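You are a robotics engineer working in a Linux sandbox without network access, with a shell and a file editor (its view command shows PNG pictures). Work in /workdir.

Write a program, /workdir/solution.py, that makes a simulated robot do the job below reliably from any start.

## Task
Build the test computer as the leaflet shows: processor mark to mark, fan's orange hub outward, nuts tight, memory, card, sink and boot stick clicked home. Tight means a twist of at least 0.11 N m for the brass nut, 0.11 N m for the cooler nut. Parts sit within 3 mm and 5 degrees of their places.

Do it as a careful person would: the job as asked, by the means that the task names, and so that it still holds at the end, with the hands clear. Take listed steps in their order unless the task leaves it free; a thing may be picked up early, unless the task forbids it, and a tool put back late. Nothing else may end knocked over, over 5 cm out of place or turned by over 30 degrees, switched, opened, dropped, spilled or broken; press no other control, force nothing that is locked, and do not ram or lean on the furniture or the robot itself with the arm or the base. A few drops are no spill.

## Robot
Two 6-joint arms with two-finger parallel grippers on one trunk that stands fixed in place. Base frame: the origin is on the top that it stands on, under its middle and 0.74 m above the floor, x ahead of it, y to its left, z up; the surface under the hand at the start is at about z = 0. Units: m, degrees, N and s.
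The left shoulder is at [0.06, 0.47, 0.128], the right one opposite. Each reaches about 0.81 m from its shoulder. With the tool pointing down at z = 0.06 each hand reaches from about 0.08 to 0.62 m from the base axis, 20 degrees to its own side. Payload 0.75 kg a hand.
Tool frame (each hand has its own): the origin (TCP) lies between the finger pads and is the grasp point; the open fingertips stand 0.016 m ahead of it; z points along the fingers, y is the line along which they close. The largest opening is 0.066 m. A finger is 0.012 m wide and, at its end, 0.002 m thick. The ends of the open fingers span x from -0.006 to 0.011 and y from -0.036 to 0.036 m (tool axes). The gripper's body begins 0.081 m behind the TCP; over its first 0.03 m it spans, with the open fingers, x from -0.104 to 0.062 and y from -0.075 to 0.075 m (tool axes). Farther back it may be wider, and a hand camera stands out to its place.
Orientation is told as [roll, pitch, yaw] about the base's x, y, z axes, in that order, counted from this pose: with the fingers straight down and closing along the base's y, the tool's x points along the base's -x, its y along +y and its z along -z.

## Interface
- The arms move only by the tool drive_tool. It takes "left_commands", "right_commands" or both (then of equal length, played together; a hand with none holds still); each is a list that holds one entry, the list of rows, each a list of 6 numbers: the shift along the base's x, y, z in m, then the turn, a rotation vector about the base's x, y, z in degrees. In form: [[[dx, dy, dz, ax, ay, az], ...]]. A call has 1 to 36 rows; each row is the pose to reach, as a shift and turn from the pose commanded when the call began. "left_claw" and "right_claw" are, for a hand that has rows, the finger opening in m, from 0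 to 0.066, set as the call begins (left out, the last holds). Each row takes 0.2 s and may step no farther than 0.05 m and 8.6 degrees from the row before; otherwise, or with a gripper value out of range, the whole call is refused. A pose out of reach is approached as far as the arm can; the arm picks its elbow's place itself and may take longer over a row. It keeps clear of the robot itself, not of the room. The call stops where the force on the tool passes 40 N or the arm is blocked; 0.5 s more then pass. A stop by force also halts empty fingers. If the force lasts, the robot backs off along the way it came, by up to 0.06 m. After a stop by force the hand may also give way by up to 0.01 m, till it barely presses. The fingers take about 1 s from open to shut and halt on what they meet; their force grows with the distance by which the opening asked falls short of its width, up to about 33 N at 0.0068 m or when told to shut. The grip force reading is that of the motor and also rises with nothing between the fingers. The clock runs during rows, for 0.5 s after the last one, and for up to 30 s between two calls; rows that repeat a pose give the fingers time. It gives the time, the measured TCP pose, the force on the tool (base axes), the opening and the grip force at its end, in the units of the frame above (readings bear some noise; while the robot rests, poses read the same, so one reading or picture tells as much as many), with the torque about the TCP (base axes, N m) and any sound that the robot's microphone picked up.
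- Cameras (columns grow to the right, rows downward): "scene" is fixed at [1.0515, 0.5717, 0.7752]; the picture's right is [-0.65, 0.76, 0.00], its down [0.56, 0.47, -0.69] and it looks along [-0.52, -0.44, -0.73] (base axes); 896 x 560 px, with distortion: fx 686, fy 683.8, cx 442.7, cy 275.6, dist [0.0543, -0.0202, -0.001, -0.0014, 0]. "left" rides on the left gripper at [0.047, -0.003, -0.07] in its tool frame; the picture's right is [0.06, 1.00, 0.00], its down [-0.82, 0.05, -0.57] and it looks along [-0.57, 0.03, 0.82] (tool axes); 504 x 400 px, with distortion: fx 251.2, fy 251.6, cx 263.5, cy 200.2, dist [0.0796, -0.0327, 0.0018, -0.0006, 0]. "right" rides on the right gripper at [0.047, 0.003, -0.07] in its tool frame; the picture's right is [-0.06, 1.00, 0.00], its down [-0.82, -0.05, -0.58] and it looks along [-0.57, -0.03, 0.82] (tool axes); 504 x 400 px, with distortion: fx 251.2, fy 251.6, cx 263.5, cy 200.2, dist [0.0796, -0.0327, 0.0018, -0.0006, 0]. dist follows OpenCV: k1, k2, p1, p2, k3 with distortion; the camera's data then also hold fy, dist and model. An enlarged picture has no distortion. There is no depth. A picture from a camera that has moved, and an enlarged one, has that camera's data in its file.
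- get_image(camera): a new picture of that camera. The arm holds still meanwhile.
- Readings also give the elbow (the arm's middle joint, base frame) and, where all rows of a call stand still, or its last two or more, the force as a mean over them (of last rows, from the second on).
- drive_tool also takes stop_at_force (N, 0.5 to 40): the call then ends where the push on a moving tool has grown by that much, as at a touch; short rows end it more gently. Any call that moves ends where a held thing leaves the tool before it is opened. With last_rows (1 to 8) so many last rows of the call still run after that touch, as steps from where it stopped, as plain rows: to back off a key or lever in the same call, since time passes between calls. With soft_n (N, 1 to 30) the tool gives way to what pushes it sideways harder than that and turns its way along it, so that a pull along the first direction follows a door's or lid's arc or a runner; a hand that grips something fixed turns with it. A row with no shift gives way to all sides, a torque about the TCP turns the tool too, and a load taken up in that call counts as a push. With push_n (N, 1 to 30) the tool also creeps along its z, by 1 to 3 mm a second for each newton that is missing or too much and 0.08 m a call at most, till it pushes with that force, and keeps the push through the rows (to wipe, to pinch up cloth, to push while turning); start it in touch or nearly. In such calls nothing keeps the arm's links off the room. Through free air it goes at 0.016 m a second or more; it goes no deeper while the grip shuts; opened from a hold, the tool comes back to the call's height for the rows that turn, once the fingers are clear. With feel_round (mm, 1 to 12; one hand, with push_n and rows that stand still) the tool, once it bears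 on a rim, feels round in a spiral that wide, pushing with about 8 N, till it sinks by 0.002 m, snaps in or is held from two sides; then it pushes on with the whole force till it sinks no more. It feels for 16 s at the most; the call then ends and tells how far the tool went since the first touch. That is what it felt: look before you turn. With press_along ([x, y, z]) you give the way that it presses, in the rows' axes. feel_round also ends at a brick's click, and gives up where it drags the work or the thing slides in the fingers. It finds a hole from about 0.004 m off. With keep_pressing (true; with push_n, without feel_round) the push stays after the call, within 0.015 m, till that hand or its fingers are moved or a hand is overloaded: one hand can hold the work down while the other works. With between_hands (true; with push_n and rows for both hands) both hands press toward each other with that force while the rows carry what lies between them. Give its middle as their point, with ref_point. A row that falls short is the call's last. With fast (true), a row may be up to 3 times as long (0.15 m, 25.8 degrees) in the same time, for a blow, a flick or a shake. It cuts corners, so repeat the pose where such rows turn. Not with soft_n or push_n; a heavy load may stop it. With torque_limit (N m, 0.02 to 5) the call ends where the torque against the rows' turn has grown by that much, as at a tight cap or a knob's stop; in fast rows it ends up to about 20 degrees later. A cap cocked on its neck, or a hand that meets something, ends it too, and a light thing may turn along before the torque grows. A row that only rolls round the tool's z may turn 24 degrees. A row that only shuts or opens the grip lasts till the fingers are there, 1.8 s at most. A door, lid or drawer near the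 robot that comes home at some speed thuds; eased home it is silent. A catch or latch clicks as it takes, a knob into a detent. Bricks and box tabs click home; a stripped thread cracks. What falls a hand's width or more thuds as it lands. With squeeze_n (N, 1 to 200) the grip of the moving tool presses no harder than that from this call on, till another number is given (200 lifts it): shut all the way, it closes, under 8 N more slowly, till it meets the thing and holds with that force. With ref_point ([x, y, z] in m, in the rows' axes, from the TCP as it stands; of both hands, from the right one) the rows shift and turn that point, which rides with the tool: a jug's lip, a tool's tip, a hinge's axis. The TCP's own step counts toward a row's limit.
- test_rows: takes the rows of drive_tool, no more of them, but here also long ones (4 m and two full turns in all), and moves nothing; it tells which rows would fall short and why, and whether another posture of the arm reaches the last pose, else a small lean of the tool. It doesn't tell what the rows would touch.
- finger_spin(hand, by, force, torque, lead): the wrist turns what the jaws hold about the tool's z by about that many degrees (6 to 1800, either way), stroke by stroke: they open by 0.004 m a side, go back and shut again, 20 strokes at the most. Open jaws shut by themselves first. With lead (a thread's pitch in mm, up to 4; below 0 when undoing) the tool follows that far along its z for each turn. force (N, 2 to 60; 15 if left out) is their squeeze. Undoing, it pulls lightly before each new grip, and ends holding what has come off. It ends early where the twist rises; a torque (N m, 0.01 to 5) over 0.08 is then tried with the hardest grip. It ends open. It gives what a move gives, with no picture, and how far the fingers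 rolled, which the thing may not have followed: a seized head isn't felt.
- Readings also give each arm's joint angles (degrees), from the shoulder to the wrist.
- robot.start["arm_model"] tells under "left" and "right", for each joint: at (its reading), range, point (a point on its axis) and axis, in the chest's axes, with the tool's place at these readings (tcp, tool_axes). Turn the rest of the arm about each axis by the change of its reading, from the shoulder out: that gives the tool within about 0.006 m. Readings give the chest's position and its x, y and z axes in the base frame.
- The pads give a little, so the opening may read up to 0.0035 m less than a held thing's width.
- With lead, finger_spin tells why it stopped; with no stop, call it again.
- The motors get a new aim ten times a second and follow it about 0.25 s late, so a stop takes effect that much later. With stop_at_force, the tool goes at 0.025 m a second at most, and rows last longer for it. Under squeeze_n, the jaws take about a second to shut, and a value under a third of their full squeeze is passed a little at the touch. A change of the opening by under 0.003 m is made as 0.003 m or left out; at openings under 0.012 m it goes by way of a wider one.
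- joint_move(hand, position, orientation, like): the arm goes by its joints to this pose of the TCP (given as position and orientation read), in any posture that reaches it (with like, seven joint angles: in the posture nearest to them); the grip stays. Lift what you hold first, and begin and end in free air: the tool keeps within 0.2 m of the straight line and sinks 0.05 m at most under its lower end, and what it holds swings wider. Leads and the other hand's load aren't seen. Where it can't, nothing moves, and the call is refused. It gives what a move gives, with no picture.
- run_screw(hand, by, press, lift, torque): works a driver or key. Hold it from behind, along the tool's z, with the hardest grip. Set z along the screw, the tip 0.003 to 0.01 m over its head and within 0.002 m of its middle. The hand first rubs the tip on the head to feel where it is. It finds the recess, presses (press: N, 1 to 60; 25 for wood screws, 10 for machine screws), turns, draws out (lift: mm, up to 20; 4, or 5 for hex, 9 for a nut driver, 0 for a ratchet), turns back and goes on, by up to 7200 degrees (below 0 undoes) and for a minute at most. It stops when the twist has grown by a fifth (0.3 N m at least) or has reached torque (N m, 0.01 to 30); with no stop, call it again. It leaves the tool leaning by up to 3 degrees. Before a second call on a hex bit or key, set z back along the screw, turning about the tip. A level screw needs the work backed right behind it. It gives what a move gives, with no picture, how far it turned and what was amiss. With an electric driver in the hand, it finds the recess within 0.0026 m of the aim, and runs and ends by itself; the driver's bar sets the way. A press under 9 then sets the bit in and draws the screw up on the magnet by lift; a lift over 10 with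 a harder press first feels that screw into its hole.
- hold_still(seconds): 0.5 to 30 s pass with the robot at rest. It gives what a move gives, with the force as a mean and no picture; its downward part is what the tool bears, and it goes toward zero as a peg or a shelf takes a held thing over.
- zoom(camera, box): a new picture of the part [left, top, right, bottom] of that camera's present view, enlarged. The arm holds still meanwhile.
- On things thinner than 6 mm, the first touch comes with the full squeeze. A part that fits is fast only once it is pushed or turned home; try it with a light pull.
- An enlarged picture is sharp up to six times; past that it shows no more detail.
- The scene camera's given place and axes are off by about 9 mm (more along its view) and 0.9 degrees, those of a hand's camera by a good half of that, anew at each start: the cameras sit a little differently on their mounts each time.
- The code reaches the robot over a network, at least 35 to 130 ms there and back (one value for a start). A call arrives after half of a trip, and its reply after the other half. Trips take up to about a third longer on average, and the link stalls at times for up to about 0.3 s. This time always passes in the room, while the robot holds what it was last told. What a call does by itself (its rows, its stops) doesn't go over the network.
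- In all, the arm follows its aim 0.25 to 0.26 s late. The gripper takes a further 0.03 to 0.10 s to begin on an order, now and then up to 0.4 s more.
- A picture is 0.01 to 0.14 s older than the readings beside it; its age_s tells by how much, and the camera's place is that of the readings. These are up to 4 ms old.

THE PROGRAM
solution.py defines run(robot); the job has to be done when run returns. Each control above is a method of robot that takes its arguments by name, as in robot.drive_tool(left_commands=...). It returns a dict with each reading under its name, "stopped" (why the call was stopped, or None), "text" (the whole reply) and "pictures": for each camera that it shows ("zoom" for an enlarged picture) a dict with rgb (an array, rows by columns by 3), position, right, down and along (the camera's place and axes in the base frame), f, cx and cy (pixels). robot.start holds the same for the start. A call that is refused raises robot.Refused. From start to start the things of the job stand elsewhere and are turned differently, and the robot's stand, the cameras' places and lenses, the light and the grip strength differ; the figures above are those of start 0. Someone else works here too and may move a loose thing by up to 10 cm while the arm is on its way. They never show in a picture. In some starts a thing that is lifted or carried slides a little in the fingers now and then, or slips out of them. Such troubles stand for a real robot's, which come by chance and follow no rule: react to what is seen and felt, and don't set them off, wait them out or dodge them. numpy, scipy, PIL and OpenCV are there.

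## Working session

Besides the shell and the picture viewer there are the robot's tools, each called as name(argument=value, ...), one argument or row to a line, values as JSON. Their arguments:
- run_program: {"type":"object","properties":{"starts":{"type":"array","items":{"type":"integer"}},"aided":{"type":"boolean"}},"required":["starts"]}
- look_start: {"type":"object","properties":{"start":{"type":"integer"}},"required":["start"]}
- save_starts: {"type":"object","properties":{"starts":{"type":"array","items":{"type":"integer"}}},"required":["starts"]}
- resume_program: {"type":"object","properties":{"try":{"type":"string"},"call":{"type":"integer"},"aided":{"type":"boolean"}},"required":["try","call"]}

Start 0 reads:
t: 0.0
left_position: [0.4075, 0.2776, 0.2128]
left_orientation: [0.5, 1.0, -0.1]
left_force: [0.9, 0.1, -0.2]
left_torque: [0.03, 0.01, 0.02]
left_opening: 0.066
left_grip_force: 0.1
left_joint angles: [29.0, 8.1, 0.0, 82.6, 0.1, 90.4, 28.8]
left_elbow: [0.149, 0.4209, 0.417]
right_position: [0.2845, -0.0313, 0.2106]
right_orientation: [-1.2, 0.7, 0.6]
right_force: [-0.3, -1.0, 0.4]
right_torque: [0.05, -0.01, -0.01]
right_opening: 0.066
right_grip_force: 0.0
right_joint angles: [62.9, 30.3, 0.0, 49.5, 0.1, 101.6, 62.2]
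right_elbow: [0.152, -0.2899, 0.3571]
chest position: [0.0, -0.0001, 0.128]
chest axes: [[1.0, -0.0002, 0.0], [0.0002, 1.0, 0.0], [0.0, 0.0, 1.0]]
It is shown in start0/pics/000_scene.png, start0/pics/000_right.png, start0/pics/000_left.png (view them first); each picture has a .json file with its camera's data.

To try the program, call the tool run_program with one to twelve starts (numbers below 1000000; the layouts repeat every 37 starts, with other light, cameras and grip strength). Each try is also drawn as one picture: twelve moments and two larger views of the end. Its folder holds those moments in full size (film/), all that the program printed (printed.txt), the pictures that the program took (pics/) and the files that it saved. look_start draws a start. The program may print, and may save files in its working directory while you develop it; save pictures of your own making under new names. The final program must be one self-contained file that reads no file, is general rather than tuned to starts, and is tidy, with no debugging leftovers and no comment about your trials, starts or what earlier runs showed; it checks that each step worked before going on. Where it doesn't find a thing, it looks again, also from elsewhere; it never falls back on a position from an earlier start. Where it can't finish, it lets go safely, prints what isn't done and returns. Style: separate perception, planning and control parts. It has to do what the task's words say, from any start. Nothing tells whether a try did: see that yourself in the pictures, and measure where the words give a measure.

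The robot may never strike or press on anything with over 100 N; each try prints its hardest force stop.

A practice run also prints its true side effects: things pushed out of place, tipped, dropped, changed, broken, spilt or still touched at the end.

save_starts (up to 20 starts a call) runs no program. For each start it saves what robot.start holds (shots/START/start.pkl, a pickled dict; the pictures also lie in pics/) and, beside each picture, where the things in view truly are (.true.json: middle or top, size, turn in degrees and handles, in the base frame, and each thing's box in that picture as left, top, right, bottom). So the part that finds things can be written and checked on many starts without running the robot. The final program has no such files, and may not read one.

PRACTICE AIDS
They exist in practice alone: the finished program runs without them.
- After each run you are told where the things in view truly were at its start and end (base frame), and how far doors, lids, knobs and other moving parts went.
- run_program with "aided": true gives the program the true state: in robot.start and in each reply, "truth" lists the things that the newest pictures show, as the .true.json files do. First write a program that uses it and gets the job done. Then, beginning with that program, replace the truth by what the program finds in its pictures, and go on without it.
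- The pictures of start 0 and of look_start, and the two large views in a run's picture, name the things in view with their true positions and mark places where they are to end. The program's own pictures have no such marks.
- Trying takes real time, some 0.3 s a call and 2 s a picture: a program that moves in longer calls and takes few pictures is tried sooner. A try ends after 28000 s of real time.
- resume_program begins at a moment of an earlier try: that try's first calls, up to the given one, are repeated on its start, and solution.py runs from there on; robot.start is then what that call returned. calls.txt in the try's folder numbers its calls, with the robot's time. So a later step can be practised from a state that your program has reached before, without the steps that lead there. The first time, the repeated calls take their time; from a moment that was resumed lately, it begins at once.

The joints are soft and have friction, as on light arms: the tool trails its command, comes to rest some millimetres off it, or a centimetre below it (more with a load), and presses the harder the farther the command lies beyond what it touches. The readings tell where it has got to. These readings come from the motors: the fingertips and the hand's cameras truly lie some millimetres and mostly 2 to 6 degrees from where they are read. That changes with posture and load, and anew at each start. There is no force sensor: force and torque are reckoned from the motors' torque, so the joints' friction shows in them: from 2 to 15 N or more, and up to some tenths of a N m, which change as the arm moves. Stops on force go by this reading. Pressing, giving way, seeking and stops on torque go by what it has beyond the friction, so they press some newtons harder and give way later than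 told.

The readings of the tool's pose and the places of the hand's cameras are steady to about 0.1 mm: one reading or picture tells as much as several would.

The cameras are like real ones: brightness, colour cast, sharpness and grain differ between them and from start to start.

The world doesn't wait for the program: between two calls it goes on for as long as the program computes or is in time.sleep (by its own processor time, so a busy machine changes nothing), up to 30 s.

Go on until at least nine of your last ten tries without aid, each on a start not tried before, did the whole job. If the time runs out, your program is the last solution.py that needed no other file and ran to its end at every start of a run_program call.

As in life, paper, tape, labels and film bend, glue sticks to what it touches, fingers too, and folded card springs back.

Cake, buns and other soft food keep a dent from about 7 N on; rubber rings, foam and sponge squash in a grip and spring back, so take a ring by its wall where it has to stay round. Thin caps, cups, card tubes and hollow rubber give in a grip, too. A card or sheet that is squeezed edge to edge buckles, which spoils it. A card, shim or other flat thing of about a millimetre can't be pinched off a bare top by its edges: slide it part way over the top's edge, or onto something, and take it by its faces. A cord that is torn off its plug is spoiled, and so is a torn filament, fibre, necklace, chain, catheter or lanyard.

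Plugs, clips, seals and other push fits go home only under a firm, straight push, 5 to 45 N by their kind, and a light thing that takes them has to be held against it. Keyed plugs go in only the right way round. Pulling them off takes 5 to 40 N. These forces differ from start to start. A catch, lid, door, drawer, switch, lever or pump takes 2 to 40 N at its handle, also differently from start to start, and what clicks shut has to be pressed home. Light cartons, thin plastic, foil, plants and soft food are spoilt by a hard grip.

```bash
cd /workdir; ls -laR . | head -50; nproc; free -g; python3 -c "import numpy, scipy, cv2, PIL; print(numpy.__version__, scipy.__version__, cv2.__version__, PIL.__version__)"; python3 --version; pip list 2>/dev/null
```

```text
.:
total 16
drwxr-xr-x  4 agent agent 4096 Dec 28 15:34 .
drwxr-xr-x 22 root  root  4096 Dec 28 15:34 ..
drwxr-xr-x  2 agent agent 4096 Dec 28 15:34 pics
drwxr-xr-x  3 agent agent 4096 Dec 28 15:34 start0

./pics:
total 8
drwxr-xr-x 2 agent agent 4096 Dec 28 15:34 .
drwxr-xr-x 4 agent agent 4096 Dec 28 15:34 ..

./start0:
total 12
drwxr-xr-x 3 agent agent 4096 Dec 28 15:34 .
drwxr-xr-x 4 agent agent 4096 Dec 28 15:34 ..
drwxr-xr-x 2 agent agent 4096 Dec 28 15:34 pics

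./start0/pics:
total 1380
drwxr-xr-x 2 agent agent   4096 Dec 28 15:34 .
drwxr-xr-x 3 agent agent   4096 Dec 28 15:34 ..
-rw-r--r-- 1 agent agent    275 Jan  1  1970 000_left.json
-rw-r--r-- 1 agent agent 246686 Jan  1  1970 000_left.png
-rw-r--r-- 1 agent agent    278 Jan  1  1970 000_right.json
-rw-r--r-- 1 agent agent 261592 Jan  1  1970 000_right.png
-rw-r--r-- 1 agent agent    275 Jan  1  1970 000_scene.json
-rw-r--r-- 1 agent agent 879927 Jan  1  1970 000_scene.png
2
               total        used        free      shared  buff/cache   available
Mem:               3           0           3           0           0           3
Swap:              0           0           0
2.3.5 1.16.1 4.12.0 12.3.0
Python 3.13.15
```

View /workdir/start0/pics/000_scene.png

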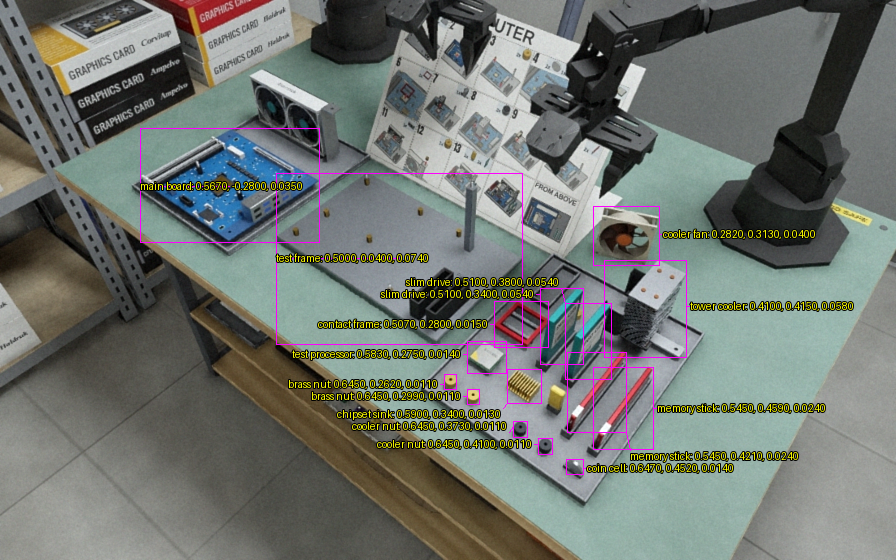

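View /workdir/start0/pics/000_right.png

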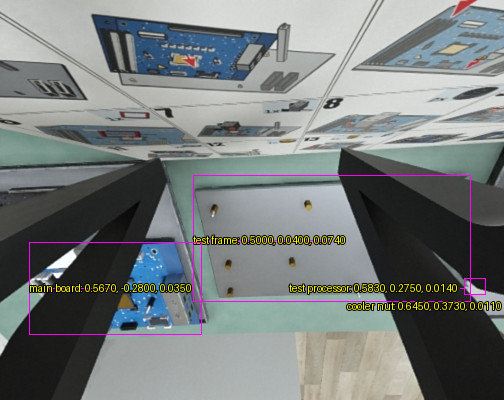

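View /workdir/start0/pics/000_left.png

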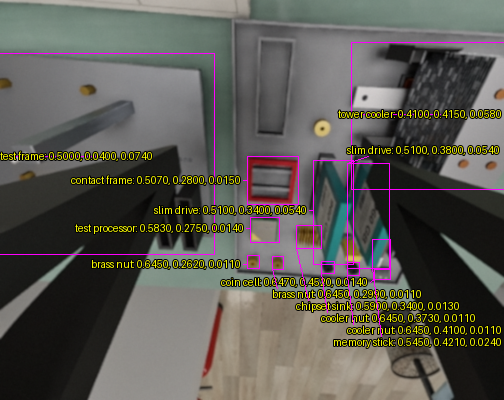

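```bash
cd /workdir; cat start0/pics/*.json; cat > solution.py <<'EOF'
import pickle
from PIL import Image
def run(robot):
    s = robot.start
    print({k:(v if k!='pictures' else list(v)) for k,v in s.items()})
    for i,box in enumerate([[360,10,660,260],[380,20,520,130],[480,20,620,130],[365,100,505,210],[480,130,620,260],[420,250,710,510],[120,60,380,260],[260,160,540,350]]):
        r = robot.zoom(camera='scene', box=box)
        print(r['text'])
EOF
```

```text
{"position": [0.3625, 0.2744, 0.284], "right": [-0.0578, 0.9983, 0.0102], "down": [0.8279, 0.0422, 0.5592], "along": [0.5578, 0.0408, -0.829], "f": 251.2, "cx": 263.5, "cy": 200.2, "fy": 251.6, "dist": [0.0796, -0.0327, 0.0018, -0.0006, 0], "model": "radial", "age_s": 0.036}{"position": [0.238, -0.0266, 0.2818], "right": [0.0487, 0.9985, -0.0225], "down": [0.8249, -0.0275, 0.5647], "along": [0.5632, -0.0461, -0.825], "f": 251.2, "cx": 263.5, "cy": 200.2, "fy": 251.6, "dist": [0.0796, -0.0327, 0.0018, -0.0006, 0], "model": "radial", "age_s": 0.033}{"position": [1.0515, 0.5717, 0.7752], "right": [-0.6459, 0.7635, 0.0], "down": [0.555, 0.4695, -0.6867], "along": [-0.5243, -0.4435, -0.727], "f": 686.0, "cx": 442.7, "cy": 275.6, "fy": 683.8, "dist": [0.0543, -0.0202, -0.001, -0.0014, 0], "model": "radial", "age_s": 0.099}
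```

run_program(
  starts=[0],
  aided=true,
)

```text
start 0: the program ran to its end; ended at 1 s after 8 calls; force stops 0; side effects: none; picture: runs/001_start0/film.png
truly, at the start (base frame, m): test frame middle [0.5, 0.04, 0.074], turned 90.0 degrees; main board middle [0.567, -0.28, 0.035], turned 90.0 degrees; coin cell middle [0.647, 0.452, 0.014], turned 90.0 degrees; test processor middle [0.583, 0.275, 0.014], turned 90.0 degrees; contact frame middle [0.507, 0.28, 0.015], turned 90.0 degrees; tower cooler middle [0.41, 0.415, 0.058], turned 90.0 degrees; cooler fan middle [0.282, 0.313, 0.04], turned -158.0 degrees; slim drive middle [0.51, 0.34, 0.054], turned 90.0 degrees; slim drive middle [0.51, 0.38, 0.054], turned 90.0 degrees; brass nut middle [0.645, 0.262, 0.011], turned 90.0 degrees; brass nut middle [0.645, 0.299, 0.011], turned 90.0 degrees; chipset sink middle [0.59, 0.34, 0.013], turned 90.0 degrees; cooler nut middle [0.645, 0.373, 0.011], turned 90.0 degrees; cooler nut middle [0.645, 0.41, 0.011], turned 90.0 degrees; memory stick middle [0.545, 0.421, 0.024], turned 90.0 degrees; memory stick middle [0.545, 0.459, 0.024], turned 90.0 degrees
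truly, at the end (base frame, m): test frame middle [0.5, 0.04, 0.074], turned 90.0 degrees; main board middle [0.567, -0.28, 0.035], turned 90.0 degrees; coin cell middle [0.647, 0.452, 0.014], turned 90.0 degrees; test processor middle [0.583, 0.275, 0.014], turned 90.0 degrees; contact frame middle [0.507, 0.28, 0.015], turned 90.0 degrees; tower cooler middle [0.41, 0.415, 0.058], turned 90.0 degrees; cooler fan middle [0.282, 0.313, 0.04], turned -158.0 degrees; slim drive middle [0.51, 0.34, 0.054], turned 90.0 degrees; slim drive middle [0.51, 0.38, 0.054], turned 90.0 degrees; brass nut middle [0.645, 0.262, 0.011], turned 90.0 degrees; brass nut middle [0.645, 0.299, 0.011], turned 90.0 degrees; chipset sink middle [0.59, 0.34, 0.013], turned 90.0 degrees; cooler nut middle [0.645, 0.373, 0.011], turned 90.0 degrees; cooler nut middle [0.645, 0.41, 0.011], turned 90.0 degrees; memory stick middle [0.545, 0.421, 0.024], turned 90.0 degrees; memory stick middle [0.545, 0.459, 0.024], turned 90.0 degrees
7], 'yaw': 90.0, 'tilt': 0, 'foot_top_z': [0.004, 0.021]}, {'name': 'cooler nut', 'centre': [0.645, 0.373, 0.011], 'size': [0.016, 0.016, 0.013], 'yaw': 90.0, 'tilt': 0, 'foot_top_z': [0.004, 0.017]}, {'name': 'cooler nut', 'centre': [0.645, 0.41, 0.011], 'size': [0.016, 0.016, 0.013], 'yaw': 90.0, 'tilt': 0, 'foot_top_z': [0.004, 0.017]}, {'name': 'memory stick', 'centre': [0.545, 0.421, 0.024], 'size': [0.007, 0.133, 0.04], 'yaw': 90.0, 'tilt': 2, 'foot_top_z': [0.004, 0.044]}, {'name': 'memory stick', 'centre': [0.545, 0.459, 0.024], 'size': [0.007, 0.133, 0.04], 'yaw': 90.0, 'tilt': 2, 'foot_top_z': [0.004, 0.044]}], 'pictures': ['scene', 'right', 'left'], 'arm_model': {'left': {'at': [28.95, 8.14, 0.0, 82.61, 0.06, 90.44, 28.79], 'range': [[-175.0, 175.0], [-104.0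, 70.0], [0.0, 0.0], [2.0, 178.0], [-175.0, 175.0], [-105.0, 126.0], [-175.0, 175.0]], 'point': [[0.06, 0.47, -0.048], [0.06, 0.47, 0.0], [0.06, 0.47, 0.0], [0.1488, 0.4209, 0.2886], [0.3238, 0.3241, 0.2859], [0.4113, 0.2757, 0.2846], [0.4093, 0.2766, 0.1799]], 'axis': [[0.0, 0.0, -1.0], [0.4841, 0.875, 0.0], [0.0, 0.0, 0.0], [0.4841, 0.875, 0.0], [-0.875, 0.484, 0.0133], [0.4841, 0.875, -0.0011], [0.0189, -0.0092, 0.9998]], 'slides': [False, False, False, False, False, False, False], 'tcp': [0.4076, 0.2775, 0.0849], 'tool_axes': [[-0.9998, 0.002, 0.0181], [0.0022, 1.0, 0.0092], [-0.0181, 0.0092, -0.9998]]}, 'right': {'at': [62.88, 30.26, 0.0, 49.53, 0.09, 101.62, 62.25], 'range': [[-175.0, 175.0], [-104.0, 70.0], [0.0, 0.0], [2.0, 178.0], [-175.0, 175.0], [-105.0, 126.0], [-175.0, 175.0]], 'point': [[0.06, -0.47, -0.048], [0.06, -0.47, 0.0], [0.06, -0.47, 0.0], [0.1524, -0.2896, 0.2291], [0.2421, -0.1144, 0.2646], [0.2869, -0.0268, 0.2823], [0.2856, -0.0291, 0.1776]], 'axis': [[0.0, 0.0, 1.0], [-0.8901, 0.4558, 0.0], [0.0, 0.0, 0.0], [-0.8901, 0.4558, 0.0], [0.4486, 0.876, 0.1771], [-0.8902, 0.4556, 0.0015], [-0.0126, -0.0213, -0.9997]], 'slides': [False, False, False, False, False, False, False], 'tcp': [0.2845, -0.0311, 0.0826], 'tool_axes': [[-0.9999, -0.0105, 0.012], [-0.0108, 0.9997, -0.0212], [-0.0118, -0.0213, -0.9997]]}}}
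2.27 times; it has an f, cx and cy of its own
5.17 times; it has an f, cx and cy of its own
5.16 times; it has an f, cx and cy of its own
5.13 times; it has an f, cx and cy of its own
4.33 times; it has an f, cx and cy of its own
2.17 times; it has an f, cx and cy of its own
2.82 times; it has an f, cx and cy of its own
2.96 times; it has an f, cx and cy of its own
```

save_starts(
  starts=[0,1,2,3,4,5,6,7,8,9,10,11,12,13,14,15,16,17,18,19],
)

```text
shots/0: start.pkl, pics/000_scene.true.json, pics/000_right.true.json, pics/000_left.true.json
shots/1: start.pkl, pics/000_scene.true.json, pics/000_right.true.json, pics/000_left.true.json
shots/2: start.pkl, pics/000_scene.true.json, pics/000_right.true.json, pics/000_left.true.json
shots/3: start.pkl, pics/000_scene.true.json, pics/000_right.true.json, pics/000_left.true.json
shots/4: start.pkl, pics/000_scene.true.json, pics/000_right.true.json, pics/000_left.true.json
shots/5: start.pkl, pics/000_scene.true.json, pics/000_right.true.json, pics/000_left.true.json
shots/6: start.pkl, pics/000_scene.true.json, pics/000_right.true.json, pics/000_left.true.json
shots/7: start.pkl, pics/000_scene.true.json, pics/000_right.true.json, pics/000_left.true.json
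shots/8: start.pkl, pics/000_scene.true.json, pics/000_right.true.json, pics/000_left.true.json
shots/9: start.pkl, pics/000_scene.true.json, pics/000_right.true.json, pics/000_left.true.json
shots/10: start.pkl, pics/000_scene.true.json, pics/000_right.true.json, pics/000_left.true.json
shots/11: start.pkl, pics/000_scene.true.json, pics/000_right.true.json, pics/000_left.true.json
shots/12: start.pkl, pics/000_scene.true.json, pics/000_right.true.json, pics/000_left.true.json
shots/13: start.pkl, pics/000_scene.true.json, pics/000_right.true.json, pics/000_left.true.json
shots/14: start.pkl, pics/000_scene.true.json, pics/000_right.true.json, pics/000_left.true.json
shots/15: start.pkl, pics/000_scene.true.json, pics/000_right.true.json, pics/000_left.true.json
shots/16: start.pkl, pics/000_scene.true.json, pics/000_right.true.json, pics/000_left.true.json
shots/17: start.pkl, pics/000_scene.true.json, pics/000_right.true.json, pics/000_left.true.json
shots/18: start.pkl, pics/000_scene.true.json, pics/000_right.true.json, pics/000_left.true.json
shots/19: start.pkl, pics/000_scene.true.json, pics/000_right.true.json, pics/000_left.true.json
```

```bash
cd /workdir; ls -R runs/001_start0; cat runs/001_start0/printed.txt | head -c 7000; echo; cat runs/001_start0/calls.txt; cat shots/0/pics/000_scene.true.json
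```

```text
runs/001_start0:
calls.txt
film
film.png
pics
printed.txt
solution.py

runs/001_start0/film:
00_0s.png
01_0s.png
02_0s.png
03_0s.png
04_0s.png
05_0s.png
06_1s.png
07_1s.png
08_1s.png
09_1s.png
10_1s.png
11_1s.png

runs/001_start0/pics:
000_left.json
000_left.png
000_right.json
000_right.png
000_scene.json
000_scene.png
001_zoom.json
001_zoom.png
002_zoom.json
002_zoom.png
003_zoom.json
003_zoom.png
004_zoom.json
004_zoom.png
005_zoom.json
005_zoom.png
006_zoom.json
006_zoom.png
007_zoom.json
007_zoom.png
008_zoom.json
008_zoom.png
{'stopped': None, 'text': 't: 0.0\nleft_position: [0.4075, 0.2776, 0.2128]\nleft_orientation: [0.5, 1.0, -0.1]\nleft_force: [0.9, 0.1, -0.2]\nleft_torque: [0.03, 0.01, 0.02]\nleft_opening: 0.066\nleft_grip_force: 0.1\nleft_joint angles: [29.0, 8.1, 0.0, 82.6, 0.1, 90.4, 28.8]\nleft_elbow: [0.149, 0.4209, 0.417]\nright_position: [0.2845, -0.0313, 0.2106]\nright_orientation: [-1.2, 0.7, 0.6]\nright_force: [-0.3, -1.0, 0.4]\nright_torque: [0.05, -0.01, -0.01]\nright_opening: 0.066\nright_grip_force: 0.0\nright_joint angles: [62.9, 30.3, 0.0, 49.5, 0.1, 101.6, 62.2]\nright_elbow: [0.152, -0.2899, 0.3571]\nchest position: [0.0, -0.0001, 0.128]\nchest axes: [[1.0, -0.0002, 0.0], [0.0002, 1.0, 0.0], [0.0, 0.0, 1.0]]', 't': 0.0, 'left_position': [0.4075, 0.2776, 0.2128], 'left_orientation': [0.5, 1.0, -0.1], 'left_force': [0.9, 0.1, -0.2], 'left_torque': [0.03, 0.01, 0.02], 'left_opening': 0.066, 'left_grip_force': 0.1, 'left_joint angles': [29.0, 8.1, 0.0, 82.6, 0.1, 90.4, 28.8], 'left_elbow': [0.149, 0.4209, 0.417], 'right_position': [0.2845, -0.0313, 0.2106], 'right_orientation': [-1.2, 0.7, 0.6], 'right_force': [-0.3, -1.0, 0.4], 'right_torque': [0.05, -0.01, -0.01], 'right_opening': 0.066, 'right_grip_force': 0.0, 'right_joint angles':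 [62.9, 30.3, 0.0, 49.5, 0.1, 101.6, 62.2], 'right_elbow': [0.152, -0.2899, 0.3571], 'chest position': [0.0, -0.0001, 0.128], 'chest axes': [[1.0, -0.0002, 0.0], [0.0002, 1.0, 0.0], [0.0, 0.0, 1.0]], 'truth': [{'name': 'test frame', 'centre': [0.5, 0.04, 0.074], 'size': [0.33, 0.21, 0.147], 'yaw': 90.0, 'tilt': 0, 'foot_top_z': [0.0, 0.147]}, {'name': 'main board', 'centre': [0.567, -0.28, 0.035], 'size': [0.229, 0.191, 0.033], 'yaw': 90.0, 'tilt': 0, 'foot_top_z': [0.018, 0.051]}, {'name': 'coin cell', 'centre': [0.647, 0.452, 0.014], 'size': [0.02, 0.003, 0.02], 'yaw': 90.0, 'tilt': 0, 'foot_top_z': [0.004, 0.024]}, {'name': 'test processor', 'centre': [0.583, 0.275, 0.014], 'size': [0.038, 0.038, 0.005], 'yaw': 90.0, 'tilt': 0, 'foot_top_z': [0.012, 0.017]}, {'name': 'contact frame', 'centre': [0.507, 0.28, 0.015], 'size': [0.056, 0.056, 0.007], 'yaw': 90.0, 'tilt': 0, 'foot_top_z': [0.012, 0.019]}, {'name': 'tower cooler', 'centre': [0.41, 0.415, 0.058], 'size': [0.122, 0.087, 0.107], 'yaw': 90.0, 'tilt': 0, 'foot_top_z': [0.004, 0.111]}, {'name': 'cooler fan', 'centre': [0.282, 0.313, 0.04], 'size': [0.025, 0.08, 0.08], 'yaw': -158.0, 'tilt': 0, 'foot_top_z': [0.0, 0.08]}, {'name': 'slim drive', 'centre': [0.51, 0.34, 0.054], 'size': [0.01, 0.07, 0.1], 'yaw': 90.0, 'tilt': 0, 'foot_top_z': [0.004, 0.104]}, {'name': 'slim drive', 'centre': [0.51, 0.38, 0.054], 'size': [0.01, 0.07, 0.1], 'yaw': 90.0, 'tilt': 0, 'foot_top_z': [0.004, 0.104]}, {'name': 'brass nut', 'centre': [0.645, 0.262, 0.011], 'size': [0.016, 0.016, 0.013], 'yaw': 90.0, 'tilt': 0, 'foot_top_z': [0.004, 0.017]}, {'name': 'brass nut', 'centre': [0.645, 0.299, 0.011], 'size': [0.016, 0.016, 0.013], 'yaw': 90.0, 'tilt': 0, 'foot_top_z': [0.004, 0.017]}, {'name': 'chipset sink', 'centre': [0.59, 0.34, 0.013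], 'size': [0.036, 0.024, 0.017], 'yaw': 90.0, 'tilt': 0, 'foot_top_z': [0.004, 0.021]}, {'name': 'cooler nut', 'centre': [0.645, 0.373, 0.011], 'size': [0.016, 0.016, 0.013], 'yaw': 90.0, 'tilt': 0, 'foot_top_z': [0.004, 0.017]}, {'name': 'cooler nut', 'centre': [0.645, 0.41, 0.011], 'size': [0.016, 0.016, 0.013], 'yaw': 90.0, 'tilt': 0, 'foot_top_z': [0.004, 0.017]}, {'name': 'memory stick', 'centre': [0.545, 0.421, 0.024], 'size': [0.007, 0.133, 0.04], 'yaw': 90.0, 'tilt': 2, 'foot_top_z': [0.004, 0.044]}, {'name': 'memory stick', 'centre': [0.545, 0.459, 0.024], 'size': [0.007, 0.133, 0.04], 'yaw': 90.0, 'tilt': 2, 'foot_top_z': [0.004, 0.044]}], 'pictures': ['scene', 'right', 'left'], 'arm_model': {'left': {'at': [28.95, 8.14, 0.0, 82.61, 0.06, 90.44, 28.79], 'range': [[-175.0, 175.0], [-104.0, 70.0], [0.0, 0.0], [2.0, 178.0], [-175.0, 175.0], [-105.0, 126.0], [-175.0, 175.0]], 'point': [[0.06, 0.47, -0.048], [0.06, 0.47, 0.0], [0.06, 0.47, 0.0], [0.1488, 0.4209, 0.2886], [0.3238, 0.3241, 0.2859], [0.4113, 0.2757, 0.2846], [0.4093, 0.2766, 0.1799]], 'axis': [[0.0, 0.0, -1.0], [0.4841, 0.875, 0.0], [0.0, 0.0, 0.0], [0.4841, 0.875, 0.0], [-0.875, 0.484, 0.0133], [0.4841, 0.875, -0.0011], [0.0189, -0.0092, 0.9998]], 'slides': [False, False, False, False, False, False, False], 'tcp': [0.4076, 0.2775, 0.0849], 'tool_axes': [[-0.9998, 0.002, 0.0181], [0.0022, 1.0, 0.0092], [-0.0181, 0.0092, -0.9998]]}, 'right': {'at': [62.88, 30.26, 0.0, 49.53, 0.09, 101.62, 62.25], 'range': [[-175.0, 175.0], [-104.0, 70.0], [0.0, 0.0], [2.0, 178.0], [-175.0, 175.0], [-105.0, 126.0], [-175.0, 175.0]], 'point': [[0.06, -0.47, -0.048], [0.06, -0.47, 0.0], [0.06, -0.47, 0.0], [0.1524, -0.2896, 0.2291], [0.2421, -0.1144, 0.2646], [0.2869, -0.0268, 0.2823], [0.2856, -0.0291, 0.1776]], 'axis':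 [[0.0, 0.0, 1.0], [-0.8901, 0.4558, 0.0], [0.0, 0.0, 0.0], [-0.8901, 0.4558, 0.0], [0.4486, 0.876, 0.1771], [-0.8902, 0.4556, 0.0015], [-0.0126, -0.0213, -0.9997]], 'slides': [False, False, False, False, False, False, False], 'tcp': [0.2845, -0.0311, 0.0826], 'tool_axes': [[-0.9999, -0.0105, 0.012], [-0.0108, 0.9997, -0.0212], [-0.0118, -0.0213, -0.9997]]}}}
2.27 times; it has an f, cx and cy of its own
5.17 times; it has an f, cx and cy of its own
5.16 times; it has an f, cx and cy of its own
5.13 times; it has an f, cx and cy of its own
4.33 times; it has an f, cx and cy of its own
2.17 times; it has an f, cx and cy of its own
2.82 times; it has an f, cx and cy of its own
2.96 times; it has an f, cx and cy of its own

1 0.1 s zoom
2 0.2 s zoom
3 0.3 s zoom
4 0.4 s zoom
5 0.5 s zoom
6 0.7 s zoom
7 0.8 s zoom
8 0.8 s zoom
{"time_s": 0.0, "things": [{"name": "test frame", "centre": [0.5, 0.04, 0.074], "size": [0.33, 0.21, 0.147], "yaw": 90.0, "tilt": 0, "foot_top_z": [0.0, 0.147], "box": [276, 173, 522, 344]}, {"name": "main board", "centre": [0.567, -0.28, 0.035], "size": [0.229, 0.191, 0.033], "yaw": 90.0, "tilt": 0, "foot_top_z": [0.018, 0.051], "box": [140, 128, 319, 242]}, {"name": "coin cell", "centre": [0.647, 0.452, 0.014], "size": [0.02, 0.003, 0.02], "yaw": 90.0, "tilt": 0, "foot_top_z": [0.004, 0.024], "box": [566, 459, 583, 474]}, {"name": "test processor", "centre": [0.583, 0.275, 0.014], "size": [0.038, 0.038, 0.005], "yaw": 90.0, "tilt": 0, "foot_top_z": [0.012, 0.017], "box": [467, 341, 506, 373]}, {"name": "contact frame", "centre": [0.507, 0.28, 0.015], "size": [0.056, 0.056, 0.007], "yaw": 90.0, "tilt": 0, "foot_top_z": [0.012, 0.019], "box": [494, 301, 548, 347]}, {"name": "tower cooler", "centre": [0.41, 0.415, 0.058], "size": [0.122, 0.087, 0.107],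 "yaw": 90.0, "tilt": 0, "foot_top_z": [0.004, 0.111], "box": [604, 260, 686, 357]}, {"name": "cooler fan", "centre": [0.282, 0.313, 0.04], "size": [0.025, 0.08, 0.08], "yaw": -158.0, "tilt": 0, "foot_top_z": [0.0, 0.08], "box": [593, 206, 659, 265]}, {"name": "slim drive", "centre": [0.51, 0.34, 0.054], "size": [0.01, 0.07, 0.1], "yaw": 90.0, "tilt": 0, "foot_top_z": [0.004, 0.104], "box": [540, 288, 583, 364]}, {"name": "slim drive", "centre": [0.51, 0.38, 0.054], "size": [0.01, 0.07, 0.1], "yaw": 90.0, "tilt": 0, "foot_top_z": [0.004, 0.104], "box": [565, 303, 611, 379]}, {"name": "brass nut", "centre": [0.645, 0.262, 0.011], "size": [0.016, 0.016, 0.013], "yaw": 90.0, "tilt": 0, "foot_top_z": [0.004, 0.017], "box": [444, 374, 456, 389]}, {"name": "brass nut", "centre": [0.645, 0.299, 0.011], "size": [0.016, 0.016, 0.013], "yaw": 90.0, "tilt": 0, "foot_top_z": [0.004, 0.017], "box": [467, 389, 479, 404]}, {"name": "chipset sink", "centre": [0.59, 0.34, 0.013], "size": [0.036, 0.024, 0.017], "yaw": 90.0, "tilt": 0, "foot_top_z": [0.004, 0.021], "box": [507, 369, 541, 403]}, {"name": "cooler nut", "centre": [0.645, 0.373, 0.011], "size": [0.016, 0.016, 0.013], "yaw": 90.0, "tilt": 0, "foot_top_z": [0.004, 0.017], "box": [513, 421, 527, 437]}, {"name": "cooler nut", "centre": [0.645, 0.41, 0.011], "size": [0.016, 0.016, 0.013], "yaw": 90.0, "tilt": 0, "foot_top_z": [0.004, 0.017], "box": [538, 438, 552, 454]}, {"name": "memory stick", "centre": [0.545, 0.421, 0.024], "size": [0.007, 0.133, 0.04], "yaw": 90.0, "tilt": 2, "foot_top_z": [0.004, 0.044], "box": [567, 352, 626, 432]}, {"name": "memory stick", "centre": [0.545, 0.459, 0.024], "size": [0.007, 0.133, 0.04], "yaw": 90.0, "tilt": 2, "foot_top_z": [0.004, 0.044], "box": [593, 367, 653, 449]}]}
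```

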